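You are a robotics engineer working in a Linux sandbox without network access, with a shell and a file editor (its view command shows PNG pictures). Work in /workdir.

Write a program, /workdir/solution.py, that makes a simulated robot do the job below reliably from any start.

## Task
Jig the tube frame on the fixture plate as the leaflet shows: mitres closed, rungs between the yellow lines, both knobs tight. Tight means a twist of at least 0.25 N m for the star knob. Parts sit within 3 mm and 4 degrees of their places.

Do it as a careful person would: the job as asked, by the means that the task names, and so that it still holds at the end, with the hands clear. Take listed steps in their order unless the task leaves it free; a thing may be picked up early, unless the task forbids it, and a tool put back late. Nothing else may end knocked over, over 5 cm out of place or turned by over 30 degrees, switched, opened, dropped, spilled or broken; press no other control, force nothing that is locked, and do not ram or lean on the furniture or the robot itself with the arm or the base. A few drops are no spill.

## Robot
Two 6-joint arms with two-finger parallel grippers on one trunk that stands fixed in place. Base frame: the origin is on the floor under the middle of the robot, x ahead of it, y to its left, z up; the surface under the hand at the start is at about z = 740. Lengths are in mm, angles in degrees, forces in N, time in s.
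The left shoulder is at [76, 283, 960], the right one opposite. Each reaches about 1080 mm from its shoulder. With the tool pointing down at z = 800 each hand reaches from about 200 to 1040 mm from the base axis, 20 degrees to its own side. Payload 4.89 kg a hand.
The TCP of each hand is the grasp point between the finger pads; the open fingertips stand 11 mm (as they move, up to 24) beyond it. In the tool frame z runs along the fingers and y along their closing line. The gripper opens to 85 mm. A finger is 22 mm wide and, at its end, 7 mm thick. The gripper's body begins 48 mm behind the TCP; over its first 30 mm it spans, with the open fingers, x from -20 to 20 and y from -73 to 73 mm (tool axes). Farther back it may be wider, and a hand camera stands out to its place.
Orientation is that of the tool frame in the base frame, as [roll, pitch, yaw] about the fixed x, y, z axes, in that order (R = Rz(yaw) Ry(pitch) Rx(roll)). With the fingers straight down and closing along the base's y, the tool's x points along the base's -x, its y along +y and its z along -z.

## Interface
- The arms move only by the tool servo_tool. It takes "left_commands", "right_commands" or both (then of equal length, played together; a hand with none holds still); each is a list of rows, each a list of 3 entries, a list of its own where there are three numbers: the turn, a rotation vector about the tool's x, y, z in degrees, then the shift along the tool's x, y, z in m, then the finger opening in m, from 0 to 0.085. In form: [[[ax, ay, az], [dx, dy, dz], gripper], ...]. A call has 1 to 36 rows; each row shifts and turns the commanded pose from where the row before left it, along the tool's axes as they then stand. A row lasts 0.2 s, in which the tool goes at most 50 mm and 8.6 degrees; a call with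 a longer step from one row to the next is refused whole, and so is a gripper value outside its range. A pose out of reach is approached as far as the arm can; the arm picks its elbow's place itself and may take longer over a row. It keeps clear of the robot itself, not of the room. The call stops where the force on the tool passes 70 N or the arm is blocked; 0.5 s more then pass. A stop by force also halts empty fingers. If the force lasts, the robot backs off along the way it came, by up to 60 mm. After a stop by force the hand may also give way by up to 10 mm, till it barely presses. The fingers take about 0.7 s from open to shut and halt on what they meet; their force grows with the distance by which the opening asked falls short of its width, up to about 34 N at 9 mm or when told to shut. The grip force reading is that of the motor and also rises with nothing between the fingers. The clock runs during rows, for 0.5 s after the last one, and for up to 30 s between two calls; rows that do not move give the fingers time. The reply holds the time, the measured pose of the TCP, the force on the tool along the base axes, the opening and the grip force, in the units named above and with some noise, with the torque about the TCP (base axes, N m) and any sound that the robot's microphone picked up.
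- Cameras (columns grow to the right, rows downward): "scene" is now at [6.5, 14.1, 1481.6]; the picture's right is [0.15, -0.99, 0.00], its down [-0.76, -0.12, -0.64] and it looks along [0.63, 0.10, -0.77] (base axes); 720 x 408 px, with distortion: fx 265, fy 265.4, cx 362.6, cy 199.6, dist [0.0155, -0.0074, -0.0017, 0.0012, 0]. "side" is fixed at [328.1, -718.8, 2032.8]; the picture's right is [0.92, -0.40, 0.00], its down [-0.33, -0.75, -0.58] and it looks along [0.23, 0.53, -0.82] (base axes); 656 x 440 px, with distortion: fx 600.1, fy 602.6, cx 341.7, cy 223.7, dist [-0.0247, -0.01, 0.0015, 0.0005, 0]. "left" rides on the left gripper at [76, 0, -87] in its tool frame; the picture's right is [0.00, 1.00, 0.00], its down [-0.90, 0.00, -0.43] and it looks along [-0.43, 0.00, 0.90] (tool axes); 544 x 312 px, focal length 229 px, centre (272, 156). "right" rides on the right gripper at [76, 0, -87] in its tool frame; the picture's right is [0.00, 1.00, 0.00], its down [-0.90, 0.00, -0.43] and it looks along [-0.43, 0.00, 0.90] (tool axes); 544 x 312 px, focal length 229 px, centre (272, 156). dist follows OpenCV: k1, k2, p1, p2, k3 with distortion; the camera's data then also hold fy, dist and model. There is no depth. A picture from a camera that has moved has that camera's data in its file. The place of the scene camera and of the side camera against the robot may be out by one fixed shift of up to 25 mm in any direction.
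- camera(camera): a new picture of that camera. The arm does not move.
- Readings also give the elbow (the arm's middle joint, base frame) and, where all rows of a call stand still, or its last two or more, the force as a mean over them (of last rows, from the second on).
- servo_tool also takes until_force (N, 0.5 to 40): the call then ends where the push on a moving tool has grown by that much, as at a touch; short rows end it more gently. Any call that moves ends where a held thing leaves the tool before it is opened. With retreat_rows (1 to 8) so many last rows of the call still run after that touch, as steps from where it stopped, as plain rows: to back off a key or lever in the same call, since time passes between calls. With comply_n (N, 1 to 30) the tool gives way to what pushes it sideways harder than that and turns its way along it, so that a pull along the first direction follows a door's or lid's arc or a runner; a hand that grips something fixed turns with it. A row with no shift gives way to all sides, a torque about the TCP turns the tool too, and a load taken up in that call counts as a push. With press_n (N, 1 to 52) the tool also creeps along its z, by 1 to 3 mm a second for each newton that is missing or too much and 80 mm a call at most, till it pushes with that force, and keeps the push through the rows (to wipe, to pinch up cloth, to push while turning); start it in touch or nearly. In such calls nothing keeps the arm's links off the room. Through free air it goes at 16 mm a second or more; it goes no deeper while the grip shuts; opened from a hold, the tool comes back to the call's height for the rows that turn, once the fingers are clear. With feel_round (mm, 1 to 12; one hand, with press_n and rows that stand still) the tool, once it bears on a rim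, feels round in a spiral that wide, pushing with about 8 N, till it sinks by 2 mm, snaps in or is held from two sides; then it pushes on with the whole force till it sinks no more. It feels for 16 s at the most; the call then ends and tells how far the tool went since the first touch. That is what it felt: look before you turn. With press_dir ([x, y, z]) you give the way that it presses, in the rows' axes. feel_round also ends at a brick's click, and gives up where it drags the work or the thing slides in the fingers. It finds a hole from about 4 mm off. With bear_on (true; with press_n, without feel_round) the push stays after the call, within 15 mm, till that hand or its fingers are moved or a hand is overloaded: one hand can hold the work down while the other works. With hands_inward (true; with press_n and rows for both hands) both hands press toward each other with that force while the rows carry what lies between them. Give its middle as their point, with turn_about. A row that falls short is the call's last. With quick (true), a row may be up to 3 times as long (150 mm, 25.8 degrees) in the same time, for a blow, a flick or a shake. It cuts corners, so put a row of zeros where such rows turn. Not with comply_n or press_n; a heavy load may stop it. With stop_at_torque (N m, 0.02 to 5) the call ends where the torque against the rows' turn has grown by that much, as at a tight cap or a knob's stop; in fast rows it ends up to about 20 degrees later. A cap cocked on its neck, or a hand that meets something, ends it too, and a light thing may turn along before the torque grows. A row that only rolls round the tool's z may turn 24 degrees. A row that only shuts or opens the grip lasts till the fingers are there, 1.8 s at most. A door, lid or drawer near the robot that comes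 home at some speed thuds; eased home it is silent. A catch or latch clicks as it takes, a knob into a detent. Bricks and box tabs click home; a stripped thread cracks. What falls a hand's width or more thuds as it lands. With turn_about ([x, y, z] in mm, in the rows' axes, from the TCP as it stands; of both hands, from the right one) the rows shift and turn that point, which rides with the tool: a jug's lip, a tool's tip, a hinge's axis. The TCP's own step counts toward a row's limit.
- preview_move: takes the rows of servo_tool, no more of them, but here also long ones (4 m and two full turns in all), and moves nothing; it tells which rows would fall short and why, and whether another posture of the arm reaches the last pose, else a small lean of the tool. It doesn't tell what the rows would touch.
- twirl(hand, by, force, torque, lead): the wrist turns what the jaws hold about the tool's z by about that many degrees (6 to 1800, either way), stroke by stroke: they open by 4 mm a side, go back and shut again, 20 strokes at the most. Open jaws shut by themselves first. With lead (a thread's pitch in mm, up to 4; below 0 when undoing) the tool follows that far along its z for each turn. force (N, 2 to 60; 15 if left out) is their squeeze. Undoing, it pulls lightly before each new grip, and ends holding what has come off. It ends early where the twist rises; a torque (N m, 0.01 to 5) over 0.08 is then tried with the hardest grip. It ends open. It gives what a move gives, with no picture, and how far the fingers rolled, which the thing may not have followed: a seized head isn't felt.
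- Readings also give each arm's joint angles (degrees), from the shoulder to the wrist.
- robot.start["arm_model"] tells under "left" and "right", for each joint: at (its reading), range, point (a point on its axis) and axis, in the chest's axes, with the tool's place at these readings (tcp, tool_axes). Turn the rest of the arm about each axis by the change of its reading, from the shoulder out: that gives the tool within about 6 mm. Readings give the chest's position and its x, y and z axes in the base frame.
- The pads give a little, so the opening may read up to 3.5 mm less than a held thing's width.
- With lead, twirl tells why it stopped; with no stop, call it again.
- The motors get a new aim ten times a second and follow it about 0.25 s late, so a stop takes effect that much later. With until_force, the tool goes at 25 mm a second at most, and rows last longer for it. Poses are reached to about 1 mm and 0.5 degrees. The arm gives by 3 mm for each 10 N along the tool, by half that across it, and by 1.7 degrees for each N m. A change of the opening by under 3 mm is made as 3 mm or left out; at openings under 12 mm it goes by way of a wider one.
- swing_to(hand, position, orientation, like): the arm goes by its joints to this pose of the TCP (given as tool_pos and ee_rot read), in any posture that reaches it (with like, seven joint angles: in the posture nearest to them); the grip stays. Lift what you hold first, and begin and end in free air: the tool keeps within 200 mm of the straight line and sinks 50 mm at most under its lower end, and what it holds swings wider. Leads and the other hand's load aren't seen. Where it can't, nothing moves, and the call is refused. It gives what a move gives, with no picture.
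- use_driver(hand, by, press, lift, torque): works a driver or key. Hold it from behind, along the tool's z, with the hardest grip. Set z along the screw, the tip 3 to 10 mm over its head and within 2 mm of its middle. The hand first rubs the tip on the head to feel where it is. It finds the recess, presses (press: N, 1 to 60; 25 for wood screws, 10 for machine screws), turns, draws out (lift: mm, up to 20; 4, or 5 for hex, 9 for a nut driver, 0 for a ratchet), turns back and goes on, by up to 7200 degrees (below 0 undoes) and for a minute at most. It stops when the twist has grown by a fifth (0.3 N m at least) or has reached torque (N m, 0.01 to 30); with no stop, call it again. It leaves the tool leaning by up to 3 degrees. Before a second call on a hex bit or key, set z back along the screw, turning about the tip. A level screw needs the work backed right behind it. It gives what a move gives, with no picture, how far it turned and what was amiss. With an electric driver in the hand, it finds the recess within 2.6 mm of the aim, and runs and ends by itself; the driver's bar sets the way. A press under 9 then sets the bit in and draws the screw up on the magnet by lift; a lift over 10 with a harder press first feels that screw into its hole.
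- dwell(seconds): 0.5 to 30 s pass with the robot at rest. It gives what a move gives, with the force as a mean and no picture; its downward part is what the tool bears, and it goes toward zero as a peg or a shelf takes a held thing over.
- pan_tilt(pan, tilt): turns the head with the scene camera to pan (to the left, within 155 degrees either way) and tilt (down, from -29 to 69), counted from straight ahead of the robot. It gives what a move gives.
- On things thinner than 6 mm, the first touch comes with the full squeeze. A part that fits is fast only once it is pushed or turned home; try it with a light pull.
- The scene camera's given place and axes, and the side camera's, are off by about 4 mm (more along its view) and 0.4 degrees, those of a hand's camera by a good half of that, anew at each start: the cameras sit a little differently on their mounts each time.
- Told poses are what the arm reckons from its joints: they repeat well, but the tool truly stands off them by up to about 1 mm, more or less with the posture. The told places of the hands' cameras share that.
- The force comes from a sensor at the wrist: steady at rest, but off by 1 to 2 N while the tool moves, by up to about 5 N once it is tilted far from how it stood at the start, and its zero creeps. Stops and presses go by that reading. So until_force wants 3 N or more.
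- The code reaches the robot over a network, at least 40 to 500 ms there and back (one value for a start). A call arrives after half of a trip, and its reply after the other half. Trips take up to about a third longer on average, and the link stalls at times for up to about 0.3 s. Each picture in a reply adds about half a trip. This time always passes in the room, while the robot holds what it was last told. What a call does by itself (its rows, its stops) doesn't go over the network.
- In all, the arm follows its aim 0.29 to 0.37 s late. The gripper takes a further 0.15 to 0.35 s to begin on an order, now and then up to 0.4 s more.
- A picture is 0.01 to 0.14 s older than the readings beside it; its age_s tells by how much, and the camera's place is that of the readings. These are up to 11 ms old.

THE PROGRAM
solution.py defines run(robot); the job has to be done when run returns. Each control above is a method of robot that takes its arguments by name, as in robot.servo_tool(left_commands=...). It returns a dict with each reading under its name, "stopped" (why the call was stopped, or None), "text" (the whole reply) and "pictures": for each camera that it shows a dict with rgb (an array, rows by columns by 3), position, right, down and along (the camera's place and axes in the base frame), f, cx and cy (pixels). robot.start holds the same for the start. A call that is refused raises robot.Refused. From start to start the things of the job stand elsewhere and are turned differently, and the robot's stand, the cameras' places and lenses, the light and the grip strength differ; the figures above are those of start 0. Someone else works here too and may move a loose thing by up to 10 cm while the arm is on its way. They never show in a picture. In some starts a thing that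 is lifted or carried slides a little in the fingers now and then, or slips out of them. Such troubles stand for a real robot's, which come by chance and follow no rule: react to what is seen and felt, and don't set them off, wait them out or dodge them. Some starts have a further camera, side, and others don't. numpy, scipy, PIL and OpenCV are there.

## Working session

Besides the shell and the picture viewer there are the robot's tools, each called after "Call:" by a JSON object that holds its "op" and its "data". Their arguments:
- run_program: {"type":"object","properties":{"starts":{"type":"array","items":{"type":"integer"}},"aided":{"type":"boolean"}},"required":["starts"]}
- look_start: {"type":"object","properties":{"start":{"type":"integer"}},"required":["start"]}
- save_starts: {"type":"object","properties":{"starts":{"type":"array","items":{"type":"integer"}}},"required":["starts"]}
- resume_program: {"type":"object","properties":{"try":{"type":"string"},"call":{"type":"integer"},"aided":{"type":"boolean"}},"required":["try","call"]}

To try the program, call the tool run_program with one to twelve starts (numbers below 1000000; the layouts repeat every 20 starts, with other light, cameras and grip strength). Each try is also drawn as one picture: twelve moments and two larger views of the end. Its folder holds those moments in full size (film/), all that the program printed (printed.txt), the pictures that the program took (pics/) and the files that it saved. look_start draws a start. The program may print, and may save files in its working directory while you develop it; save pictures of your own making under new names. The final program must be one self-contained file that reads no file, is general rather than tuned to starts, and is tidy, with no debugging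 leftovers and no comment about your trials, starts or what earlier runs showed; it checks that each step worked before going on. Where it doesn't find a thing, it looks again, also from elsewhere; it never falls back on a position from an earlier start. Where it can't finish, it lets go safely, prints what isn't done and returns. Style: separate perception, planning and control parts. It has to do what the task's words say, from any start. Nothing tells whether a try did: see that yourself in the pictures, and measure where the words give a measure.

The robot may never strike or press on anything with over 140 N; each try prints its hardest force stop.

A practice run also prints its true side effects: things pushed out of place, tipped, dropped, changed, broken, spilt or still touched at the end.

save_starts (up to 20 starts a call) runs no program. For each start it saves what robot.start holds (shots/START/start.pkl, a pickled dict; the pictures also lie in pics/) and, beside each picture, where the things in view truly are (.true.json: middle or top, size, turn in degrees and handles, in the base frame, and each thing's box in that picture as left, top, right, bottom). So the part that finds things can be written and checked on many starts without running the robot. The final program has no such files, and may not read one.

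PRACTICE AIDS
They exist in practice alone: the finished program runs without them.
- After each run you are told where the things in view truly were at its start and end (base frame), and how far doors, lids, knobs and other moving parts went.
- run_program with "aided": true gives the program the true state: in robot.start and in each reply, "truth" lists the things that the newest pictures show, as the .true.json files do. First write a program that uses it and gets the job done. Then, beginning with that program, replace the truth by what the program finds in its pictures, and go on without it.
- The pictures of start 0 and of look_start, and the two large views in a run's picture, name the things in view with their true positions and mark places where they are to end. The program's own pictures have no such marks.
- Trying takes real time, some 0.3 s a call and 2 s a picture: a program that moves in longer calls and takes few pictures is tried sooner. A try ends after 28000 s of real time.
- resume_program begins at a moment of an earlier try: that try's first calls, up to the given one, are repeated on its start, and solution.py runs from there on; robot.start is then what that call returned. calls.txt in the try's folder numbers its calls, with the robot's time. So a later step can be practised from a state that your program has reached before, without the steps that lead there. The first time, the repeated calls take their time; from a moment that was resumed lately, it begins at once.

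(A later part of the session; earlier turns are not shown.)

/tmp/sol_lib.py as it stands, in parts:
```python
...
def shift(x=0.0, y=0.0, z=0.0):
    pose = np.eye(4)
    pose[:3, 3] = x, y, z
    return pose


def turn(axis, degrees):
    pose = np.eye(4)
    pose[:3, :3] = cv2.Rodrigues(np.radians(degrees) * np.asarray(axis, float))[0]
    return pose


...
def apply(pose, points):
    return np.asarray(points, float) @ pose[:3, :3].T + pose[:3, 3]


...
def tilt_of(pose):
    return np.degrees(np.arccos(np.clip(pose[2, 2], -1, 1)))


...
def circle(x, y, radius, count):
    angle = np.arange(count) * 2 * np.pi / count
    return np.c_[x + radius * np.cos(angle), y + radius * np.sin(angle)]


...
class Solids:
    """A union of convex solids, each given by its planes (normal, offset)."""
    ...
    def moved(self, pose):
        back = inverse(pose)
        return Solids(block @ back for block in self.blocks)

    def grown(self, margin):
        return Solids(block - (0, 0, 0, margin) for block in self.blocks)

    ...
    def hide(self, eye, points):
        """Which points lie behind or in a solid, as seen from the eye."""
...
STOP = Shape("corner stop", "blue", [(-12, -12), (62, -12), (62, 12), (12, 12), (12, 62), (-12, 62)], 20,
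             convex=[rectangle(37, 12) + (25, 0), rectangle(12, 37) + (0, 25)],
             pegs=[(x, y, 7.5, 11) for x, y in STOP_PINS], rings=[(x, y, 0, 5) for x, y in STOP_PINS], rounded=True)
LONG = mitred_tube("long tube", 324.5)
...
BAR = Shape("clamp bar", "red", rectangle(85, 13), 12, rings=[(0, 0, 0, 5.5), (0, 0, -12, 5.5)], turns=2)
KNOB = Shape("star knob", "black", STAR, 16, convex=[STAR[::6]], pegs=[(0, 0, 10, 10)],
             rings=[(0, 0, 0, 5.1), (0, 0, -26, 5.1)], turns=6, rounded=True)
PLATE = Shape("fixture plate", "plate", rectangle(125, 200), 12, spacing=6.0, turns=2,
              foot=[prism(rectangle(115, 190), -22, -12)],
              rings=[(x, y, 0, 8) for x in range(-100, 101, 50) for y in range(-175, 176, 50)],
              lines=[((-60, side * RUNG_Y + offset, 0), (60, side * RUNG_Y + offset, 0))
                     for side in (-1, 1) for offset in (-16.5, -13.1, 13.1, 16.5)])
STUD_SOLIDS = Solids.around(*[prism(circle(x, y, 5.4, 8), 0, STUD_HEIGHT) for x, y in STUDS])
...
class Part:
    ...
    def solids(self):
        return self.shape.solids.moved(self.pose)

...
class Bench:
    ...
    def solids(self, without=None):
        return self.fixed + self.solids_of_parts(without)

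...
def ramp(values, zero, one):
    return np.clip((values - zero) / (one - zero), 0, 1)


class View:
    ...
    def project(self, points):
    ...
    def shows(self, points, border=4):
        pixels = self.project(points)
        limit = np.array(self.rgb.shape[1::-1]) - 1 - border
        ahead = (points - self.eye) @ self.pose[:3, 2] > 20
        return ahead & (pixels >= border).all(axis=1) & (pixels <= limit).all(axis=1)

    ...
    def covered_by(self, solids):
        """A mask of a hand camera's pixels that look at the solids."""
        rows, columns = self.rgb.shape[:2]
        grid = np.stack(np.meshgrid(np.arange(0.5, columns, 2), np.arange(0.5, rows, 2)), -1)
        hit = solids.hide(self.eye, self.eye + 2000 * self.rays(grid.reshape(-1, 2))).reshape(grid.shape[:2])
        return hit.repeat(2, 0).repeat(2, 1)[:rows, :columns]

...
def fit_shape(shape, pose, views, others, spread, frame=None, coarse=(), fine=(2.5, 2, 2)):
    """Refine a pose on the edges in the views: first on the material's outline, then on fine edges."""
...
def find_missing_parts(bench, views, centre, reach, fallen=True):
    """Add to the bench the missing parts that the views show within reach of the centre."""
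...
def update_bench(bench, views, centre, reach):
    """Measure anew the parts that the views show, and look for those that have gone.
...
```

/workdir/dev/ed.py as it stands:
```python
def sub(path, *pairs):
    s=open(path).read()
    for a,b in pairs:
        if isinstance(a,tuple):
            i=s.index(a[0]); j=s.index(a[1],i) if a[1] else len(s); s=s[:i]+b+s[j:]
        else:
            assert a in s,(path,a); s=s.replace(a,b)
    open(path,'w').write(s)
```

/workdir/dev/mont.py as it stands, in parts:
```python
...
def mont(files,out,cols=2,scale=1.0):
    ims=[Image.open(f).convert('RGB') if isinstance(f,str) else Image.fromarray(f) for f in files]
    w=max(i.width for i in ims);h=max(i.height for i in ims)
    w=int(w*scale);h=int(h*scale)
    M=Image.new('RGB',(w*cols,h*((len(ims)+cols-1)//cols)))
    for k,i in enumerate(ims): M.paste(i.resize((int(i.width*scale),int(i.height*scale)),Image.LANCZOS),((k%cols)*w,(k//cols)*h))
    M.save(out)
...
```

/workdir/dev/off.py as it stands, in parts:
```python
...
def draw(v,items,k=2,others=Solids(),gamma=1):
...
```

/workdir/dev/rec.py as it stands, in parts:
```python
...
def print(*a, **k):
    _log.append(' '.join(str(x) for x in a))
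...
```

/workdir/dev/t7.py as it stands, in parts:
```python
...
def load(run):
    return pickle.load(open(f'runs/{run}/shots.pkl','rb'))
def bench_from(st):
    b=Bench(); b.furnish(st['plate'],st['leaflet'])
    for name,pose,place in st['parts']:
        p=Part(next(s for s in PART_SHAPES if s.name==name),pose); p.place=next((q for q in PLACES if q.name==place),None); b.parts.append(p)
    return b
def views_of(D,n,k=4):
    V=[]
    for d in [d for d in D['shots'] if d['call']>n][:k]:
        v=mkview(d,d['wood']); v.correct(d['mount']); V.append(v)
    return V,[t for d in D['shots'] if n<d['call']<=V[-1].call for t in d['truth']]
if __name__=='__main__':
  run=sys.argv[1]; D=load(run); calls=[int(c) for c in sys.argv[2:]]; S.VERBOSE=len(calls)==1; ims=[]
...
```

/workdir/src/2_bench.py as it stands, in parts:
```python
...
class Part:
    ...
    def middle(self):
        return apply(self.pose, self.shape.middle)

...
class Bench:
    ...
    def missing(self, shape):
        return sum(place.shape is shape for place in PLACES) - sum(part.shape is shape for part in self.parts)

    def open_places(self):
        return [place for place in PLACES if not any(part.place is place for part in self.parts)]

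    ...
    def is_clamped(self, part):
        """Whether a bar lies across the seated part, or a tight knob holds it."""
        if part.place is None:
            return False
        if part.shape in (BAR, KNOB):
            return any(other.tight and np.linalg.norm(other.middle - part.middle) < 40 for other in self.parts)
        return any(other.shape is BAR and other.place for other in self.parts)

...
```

```bash
cd /workdir && cat > dev/t12.py <<'E'
# offline: knob search on the drop samples
from t7 import *
RUNS=[('021_start18',[508]),('020_start4',[0]),('021_start19',[377])]+[(r.split('/')[-1],None) for r in sorted(glob.glob('runs/02[2-9]_*')+glob.glob('runs/030_*'))]
only=[int(a) for a in sys.argv[1:]]; k=-1; ims=[]; good=0; tot=0
for run,calls in RUNS:
    D=load(run)
    for n,st in D['states'].items():
        if 'review' not in st or (calls and n not in calls): continue
        k+=1
        if only and k not in only: continue
        S.VERBOSE=len(only)==1
        b=bench_from(st); point=st['review'][1]; V,T=views_of(D,n)
        known=[p.middle for p in b.parts if p.shape is KNOB]
        tt={tuple(x['centre'])+(x['tilt'],) for x in T if x['name']=='star knob' and all(np.linalg.norm(q-x['centre'])>8 for q in known)}
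        t=time.time(); before=list(b.parts)
        import io,contextlib
        with contextlib.redirect_stdout(io.StringIO()) if len(only)!=1 else contextlib.nullcontext():
            update_bench(b,V,np.r_[point[:2],740],220)
            if b.missing(KNOB): find_missing_parts(b,V,np.r_[point[:2],740],220)
        new=[p for p in b.parts if p.shape is KNOB and p not in before]
        res=['ok' if any(np.linalg.norm(p.middle-x[:3])<4 and abs(tilt_of(p.pose)-x[3])<12 for x in tt) else 'FALSE %s %d'%(p.middle.round(),tilt_of(p.pose)) for p in new]
        good+=res.count('ok'); tot+=len(tt)
        print(k,run,n,res,'true',tt,'open',[p.name for p in b.open_places() if p.shape is not KNOB],'%.0fs'%(time.time()-t),flush=True)
        if only: ims+=[draw(v,[(KNOB,p.pose) for p in new],1.5) for v in (V if len(only)==1 else V[:2])]
print(good,'of',tot)
if ims: mont(ims,'pics/a.png',2)
E
python3 - <<'E'
import sys; sys.path.insert(0,'dev')
from ed import sub
sub('src/2_bench.py',('''        return any(other.shape is BAR and other.place for other in self.parts)''','''        return part.shape in (STOP, LONG) and any(other.shape is BAR and other.place for other in self.parts)'''))
E
python3 dev/t12.py
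```

```text
0 021_start18 508 ['FALSE [719.  81. 776.] 29'] true {(753.0, -66.0, 807.0, 90)} open [] 5s
1 020_start4 0 [] true {(697.0, 27.0, 795.0, 141)} open [] 8s
2 021_start19 377 ['ok'] true {(770.0, -224.0, 798.0, 44)} open [] 5s
3 022_start0 10 [] true {(631.0, 30.0, 781.0, 90)} open [] 8s
4 022_start0 28 ['ok'] true {(631.0, 30.0, 781.0, 90), (624.0, 121.0, 796.0, 20)} open [] 8s
5 023_start0 10 [] true {(717.0, 25.0, 781.0, 90)} open ['right rung', 'left rung'] 8s
6 023_start0 28 ['ok'] true {(962.0, -645.0, 20.0, 90), (717.0, 25.0, 781.0, 90)} open ['right rung', 'left rung'] 8s
7 024_start0 10 [] true {(663.0, 67.0, 775.0, 180)} open [] 9s
8 024_start0 28 [] true {(663.0, 67.0, 775.0, 180), (624.0, -82.0, 802.0, 50)} open [] 9s
9 025_start18 11 [] true {(682.0, 16.0, 775.0, 0)} open [] 9s
10 025_start18 29 [] true {(682.0, 16.0, 775.0, 0), (465.0, -41.0, 753.0, 180)} open [] 8s
11 026_start18 11 [] true {(678.0, -16.0, 778.0, 46)} open [] 8s
12 026_start18 29 ['ok'] true {(862.0, 133.0, 753.0, 180), (678.0, -16.0, 778.0, 46)} open [] 9s
13 027_start18 11 [] true {(715.0, -20.0, 784.0, 113)} open [] 9s
14 027_start18 29 ['ok'] true {(715.0, -20.0, 784.0, 113), (716.0, 96.0, 812.0, 0)} open [] 9s
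15 028_start13 11 [] true {(675.0, 21.0, 781.0, 98)} open [] 9s
16 028_start13 29 [] true {(675.0, 21.0, 781.0, 98), (501.0, 1377.0, 16.0, 44)} open [] 8s
17 029_start13 11 [] true {(646.0, -18.0, 775.0, 0)} open [] 8s
18 029_start13 29 [] true {(719.0, -18.0, 782.0, 92), (646.0, -18.0, 775.0, 0)} open ['right rung'] 8s
19 030_start13 11 [] true {(708.0, -4.0, 782.0, 90)} open [] 9s
20 030_start13 29 [] true {(708.0, -4.0, 782.0, 90), (663.0, -71.0, 785.0, 122)} open ['right rung'] 8s
5 of 30
```

```bash
cd /workdir && python3 dev/t12.py 7 9 17 | tail -1
```

```text
0 of 3
```

View /workdir/pics/a.png

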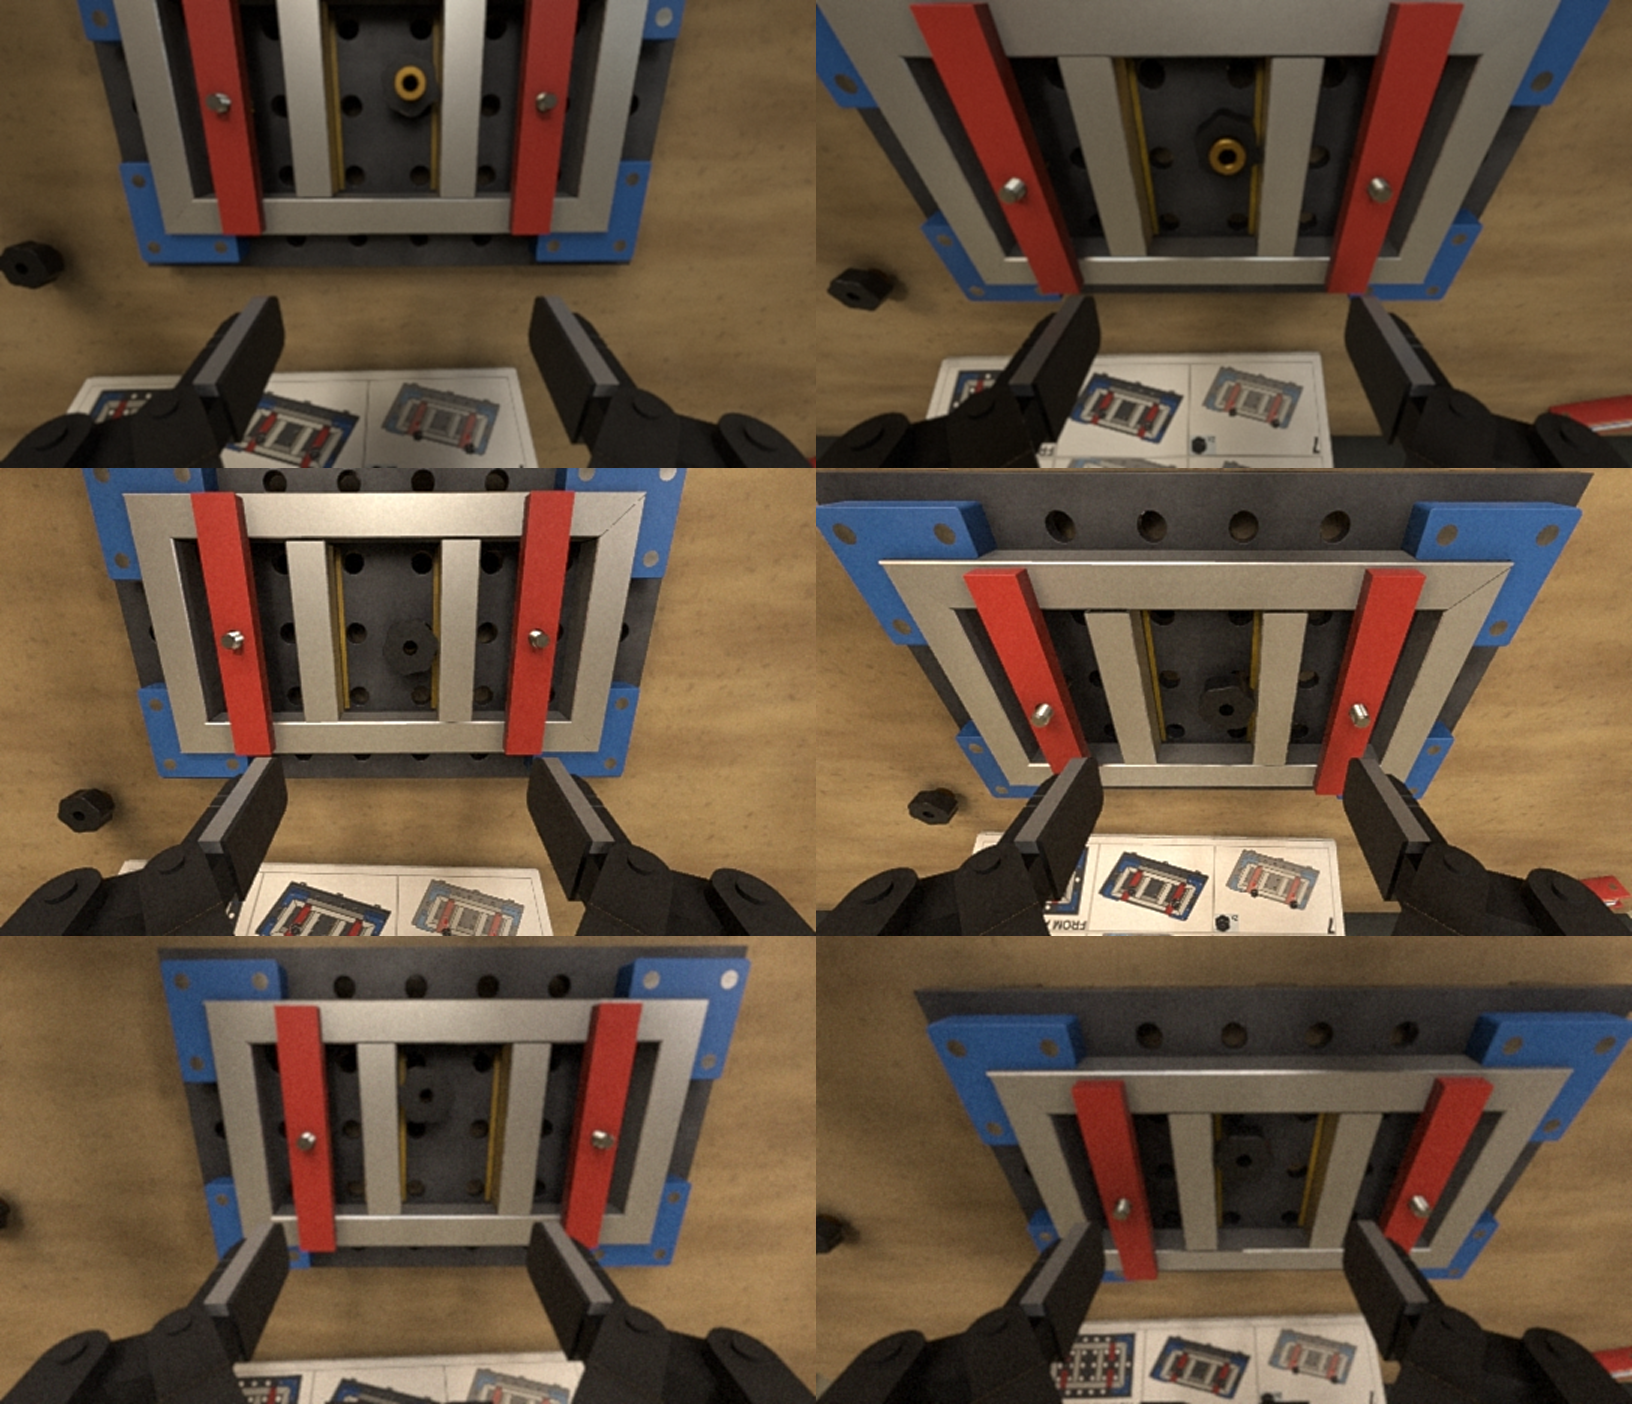

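```bash
cd /workdir && cat > dev/t13.py <<'E'
from t7 import *
import io,contextlib
RUNS=[('021_start18',[508]),('020_start4',[0]),('021_start19',[377])]+[(r.split('/')[-1],None) for r in sorted(glob.glob('runs/02[2-9]_*')+glob.glob('runs/030_*'))]
def samples(only=()):
    k=-1
    for run,calls in RUNS:
        D=load(run)
        for n,st in D['states'].items():
            if 'review' not in st or (calls and n not in calls): continue
            k+=1
            if only and k not in only: continue
            b=bench_from(st); point=st['review'][1]; V,T=views_of(D,n)
            known=[p.middle for p in b.parts if p.shape is KNOB]
            tt={tuple(x['centre'])+(x['tilt'],) for x in T if x['name']=='star knob' and all(np.linalg.norm(q-x['centre'])>8 for q in known) and np.hypot(*(x['centre'][:2]-point[:2]))<220}
            ff=S.find_fallen
            S.find_fallen=lambda sh,*a: None if sh is KNOB else ff(sh,*a)
            with contextlib.redirect_stdout(io.StringIO()): update_bench(b,V,np.r_[point[:2],740],220)
            S.find_fallen=ff
            yield k,b,V,np.r_[point[:2],740],tt
def edge_map(view,bench):
    g=np.log(cv2.GaussianBlur(view.rgb.astype(np.float32),(0,0),1.0)+10)
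    gx,gy=cv2.Sobel(g,-1,1,0)/8,cv2.Sobel(g,-1,0,1)/8
    mag=np.sqrt((gx**2+gy**2).max(2))
    known=np.uint8(view.covered_by((bench.leaflet+view.fingers+STUD_SOLIDS.moved(bench.plate)).grown(3.0)))
    for shape,pose in [(PLATE,bench.plate)]+[(p.shape,p.pose) for p in bench.parts]:
        P=apply(pose,shape.points); P=P[view.shows(P,0)]
        P=P[~bench.solids().grown(-1).hide(view.eye,P)]
        for u in np.round(view.project(P)).astype(int): cv2.circle(known,tuple(map(int,u)),3,1,-1)
    return mag,known
if __name__=='__main__':
    ims=[]
    for k,b,V,c,tt in samples([int(a) for a in sys.argv[1:]]):
        for v in V[:2]:
            mag,known=edge_map(v,b)
            im=np.uint8(np.clip(mag/0.12*255,0,255))[...,None].repeat(3,2); im[known>0]=(0,0,90)
            ims.append(cv2.resize(im,None,fx=1.5,fy=1.5))
    mont(ims,'pics/a.png',2)
E
python3 dev/t13.py 9 13 17
```

```text
(no output)
```

View /workdir/pics/a.png

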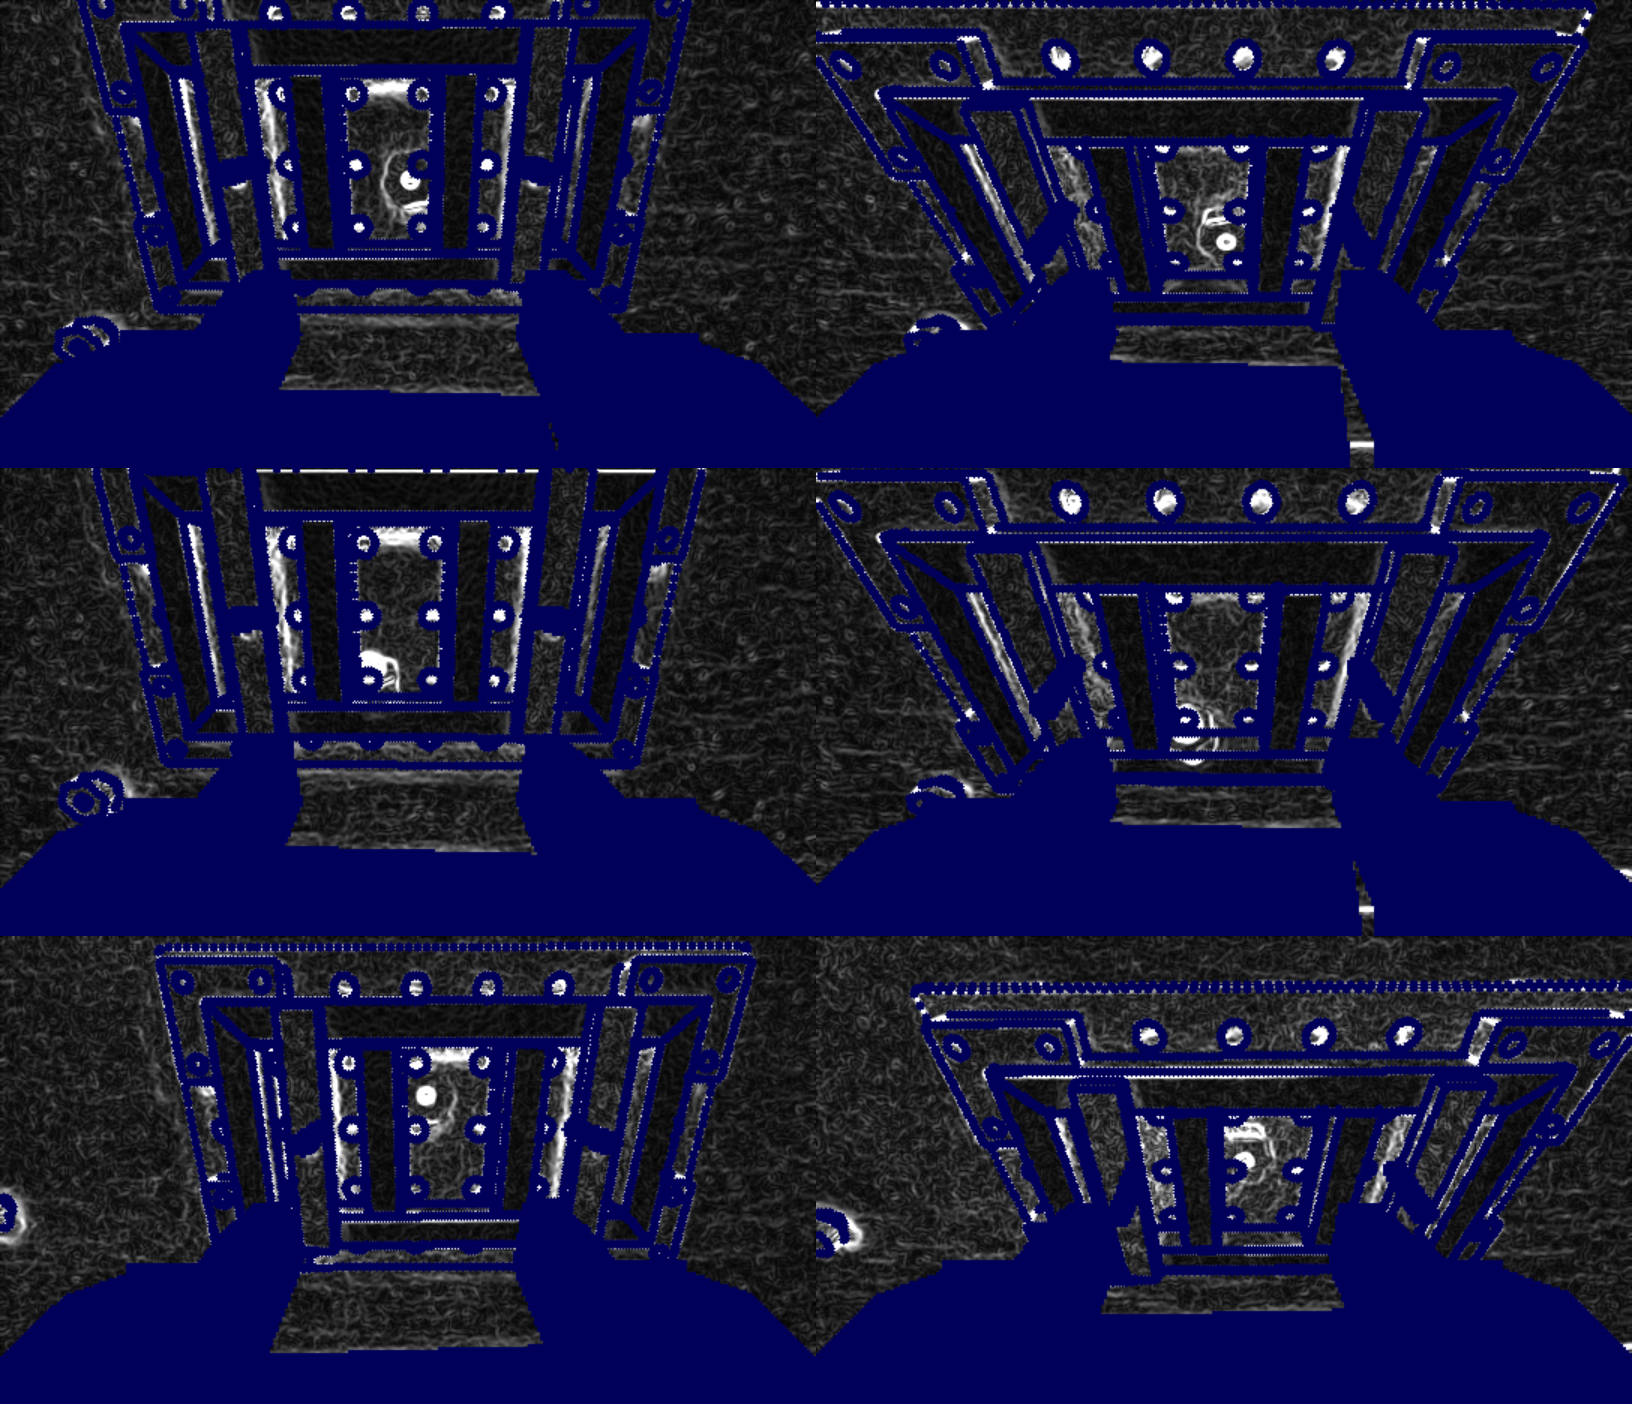

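```bash
cd /workdir && cat > dev/t14.py <<'E'
# true knob poses by multi-start at the true centre -> /tmp/knob_true.pkl
from t13 import *
out={}
for k,b,V,c,tt in samples():
    others=b.solids(); res=[]
    for x in tt:
        fits=[]
        for az in (range(0,360,30) if 5<x[3]<175 else (0,)):
            for sp in (0,20,40):
                pose=shift(*x[:3])@turn(Z,az)@turn(X,x[3])@turn(Z,sp)@shift(*-KNOB.middle)
                f=fit_shape(KNOB,pose,V,others,(2,2,2,10,10,10),fine=(3,2,2,2))
                if np.linalg.norm(apply(f.pose,KNOB.middle)-x[:3])<3: fits.append(f)
        if not fits: print(k,x,'no fit'); continue
        f=max(fits,key=lambda f:f.support); res.append(f.pose)
        print(k,x,apply(f.pose,KNOB.middle).round(),round(tilt_of(f.pose)),'s%.2f n%d'%(f.support,f.seen),'median %.2f'%np.median([g.support for g in fits]),flush=True)
    out[k]=(b,V,c,tt,res)
    for v in V:
        for a in ('colour','paleness','_logs','tones'): v.__dict__.pop(a,None)
pickle.dump({k:(dict(plate=b.plate,leaflet=b.leaflet.blocks,parts=[(p.shape.name,p.pose,p.place and p.place.name) for p in b.parts]),V,c,tt,res) for k,(b,V,c,tt,res) in out.items()},open('/tmp/knob_true.pkl','wb'))
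E
python3 dev/t14.py
```

```text
0 (753.0, -66.0, 807.0, 90) [754. -67. 806.] 90 s0.91 n130 median 0.44
1 (697.0, 27.0, 795.0, 141) [697.  27. 795.] 143 s0.79 n200 median 0.37
2 (770.0, -224.0, 798.0, 44) [ 770. -224.  797.] 43 s0.95 n207 median 0.34
3 (631.0, 30.0, 781.0, 90) [631.  30. 781.] 88 s0.67 n142 median 0.30
4 (631.0, 30.0, 781.0, 90) [631.  29. 781.] 88 s0.60 n178 median 0.35
4 (624.0, 121.0, 796.0, 20) [624. 121. 796.] 20 s0.91 n199 median 0.48
5 (717.0, 25.0, 781.0, 90) [718.  25. 781.] 91 s0.70 n139 median 0.30
6 (717.0, 25.0, 781.0, 90) [717.  25. 781.] 90 s0.70 n125 median 0.35
7 (663.0, 67.0, 775.0, 180) [663.  67. 775.] 179 s0.77 n216 median 0.76
8 (663.0, 67.0, 775.0, 180) [662.  68. 774.] 177 s0.75 n134 median 0.66
8 (624.0, -82.0, 802.0, 50) [624. -82. 801.] 49 s0.95 n217 median 0.31
9 (682.0, 16.0, 775.0, 0) [683.  16. 775.] 1 s0.87 n195 median 0.85
10 (682.0, 16.0, 775.0, 0) [683.  16. 775.] 3 s0.81 n182 median 0.79
10 (465.0, -41.0, 753.0, 180) [465. -42. 752.] 179 s0.96 n217 median 0.96
11 (678.0, -16.0, 778.0, 46) [678. -16. 778.] 45 s0.81 n210 median 0.38
12 (862.0, 133.0, 753.0, 180) [863. 133. 752.] 178 s0.98 n232 median 0.96
12 (678.0, -16.0, 778.0, 46) [678. -17. 777.] 45 s0.85 n116 median 0.40
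13 (715.0, -20.0, 784.0, 113) [716. -20. 784.] 114 s0.78 n221 median 0.39
14 (715.0, -20.0, 784.0, 113) [716. -20. 784.] 115 s0.69 n182 median 0.36
14 (716.0, 96.0, 812.0, 0) [716.  96. 812.] 1 s0.97 n204 median 0.95
15 (675.0, 21.0, 781.0, 98) [675.  22. 781.] 98 s0.70 n149 median 0.37
16 (675.0, 21.0, 781.0, 98) [676.  21. 781.] 98 s0.77 n100 median 0.41
17 (646.0, -18.0, 775.0, 0) [646. -18. 776.] 2 s0.58 n199 median 0.55
18 (719.0, -18.0, 782.0, 92) [719. -18. 782.] 90 s0.78 n182 median 0.39
18 (646.0, -18.0, 775.0, 0) [647. -18. 775.] 3 s0.66 n190 median 0.66
19 (708.0, -4.0, 782.0, 90) [708.  -4. 782.] 90 s0.79 n125 median 0.33
20 (708.0, -4.0, 782.0, 90) [708.  -4. 782.] 91 s0.78 n141 median 0.35
20 (663.0, -71.0, 785.0, 122) [663. -71. 786.] 121 s0.71 n164 median 0.44
```

```bash
cd /workdir && cat > dev/t15.py <<'E'
from t7 import *
DATA=pickle.load(open('/tmp/knob_true.pkl','rb'))
def get(k):
    st,V,c,tt,res=DATA[k]; b=bench_from(dict(st,leaflet=None)); b.leaflet=Solids(st['leaflet']); b.fixed=b.fixed+b.leaflet
    return b,V,c,tt,res
if __name__=='__main__':
    ims=[]
    for k in map(int,sys.argv[1:]):
        b,V,c,tt,res=get(k)
        for v in V:
            u=v.project(np.array([apply(res[0],KNOB.middle)]))[0].astype(int)
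            w,r,br=np.moveaxis(v._logs-v.wood.astype(np.float32),2,0)
            brass=ramp(w,0.35,0.75)*ramp(r,0.45,0.25)
            g=cv2.GaussianBlur(br,(0,0),1.0)
            bore=ramp(cv2.morphologyEx(g,cv2.MORPH_CLOSE,cv2.getStructuringElement(cv2.MORPH_ELLIPSE,(15,15)))-g,0.1,0.4)
            def crop(a):
                a=np.pad(a,((60,60),(60,60))+((0,0),)*(a.ndim-2))[max(u[1],0):max(u[1],0)+120,max(u[0],0):max(u[0],0)+120]
                a=a if a.ndim==3 else np.uint8(a*255)[...,None].repeat(3,2)
                return cv2.resize(a,(140,140))
            ims+=[crop(v.rgb),crop(brass),crop(bore)]
    mont(ims,'pics/a.png',12)
E
python3 dev/t15.py 3 5 7 9 11 13 15 17 19 20
```

```text
(no output)
```

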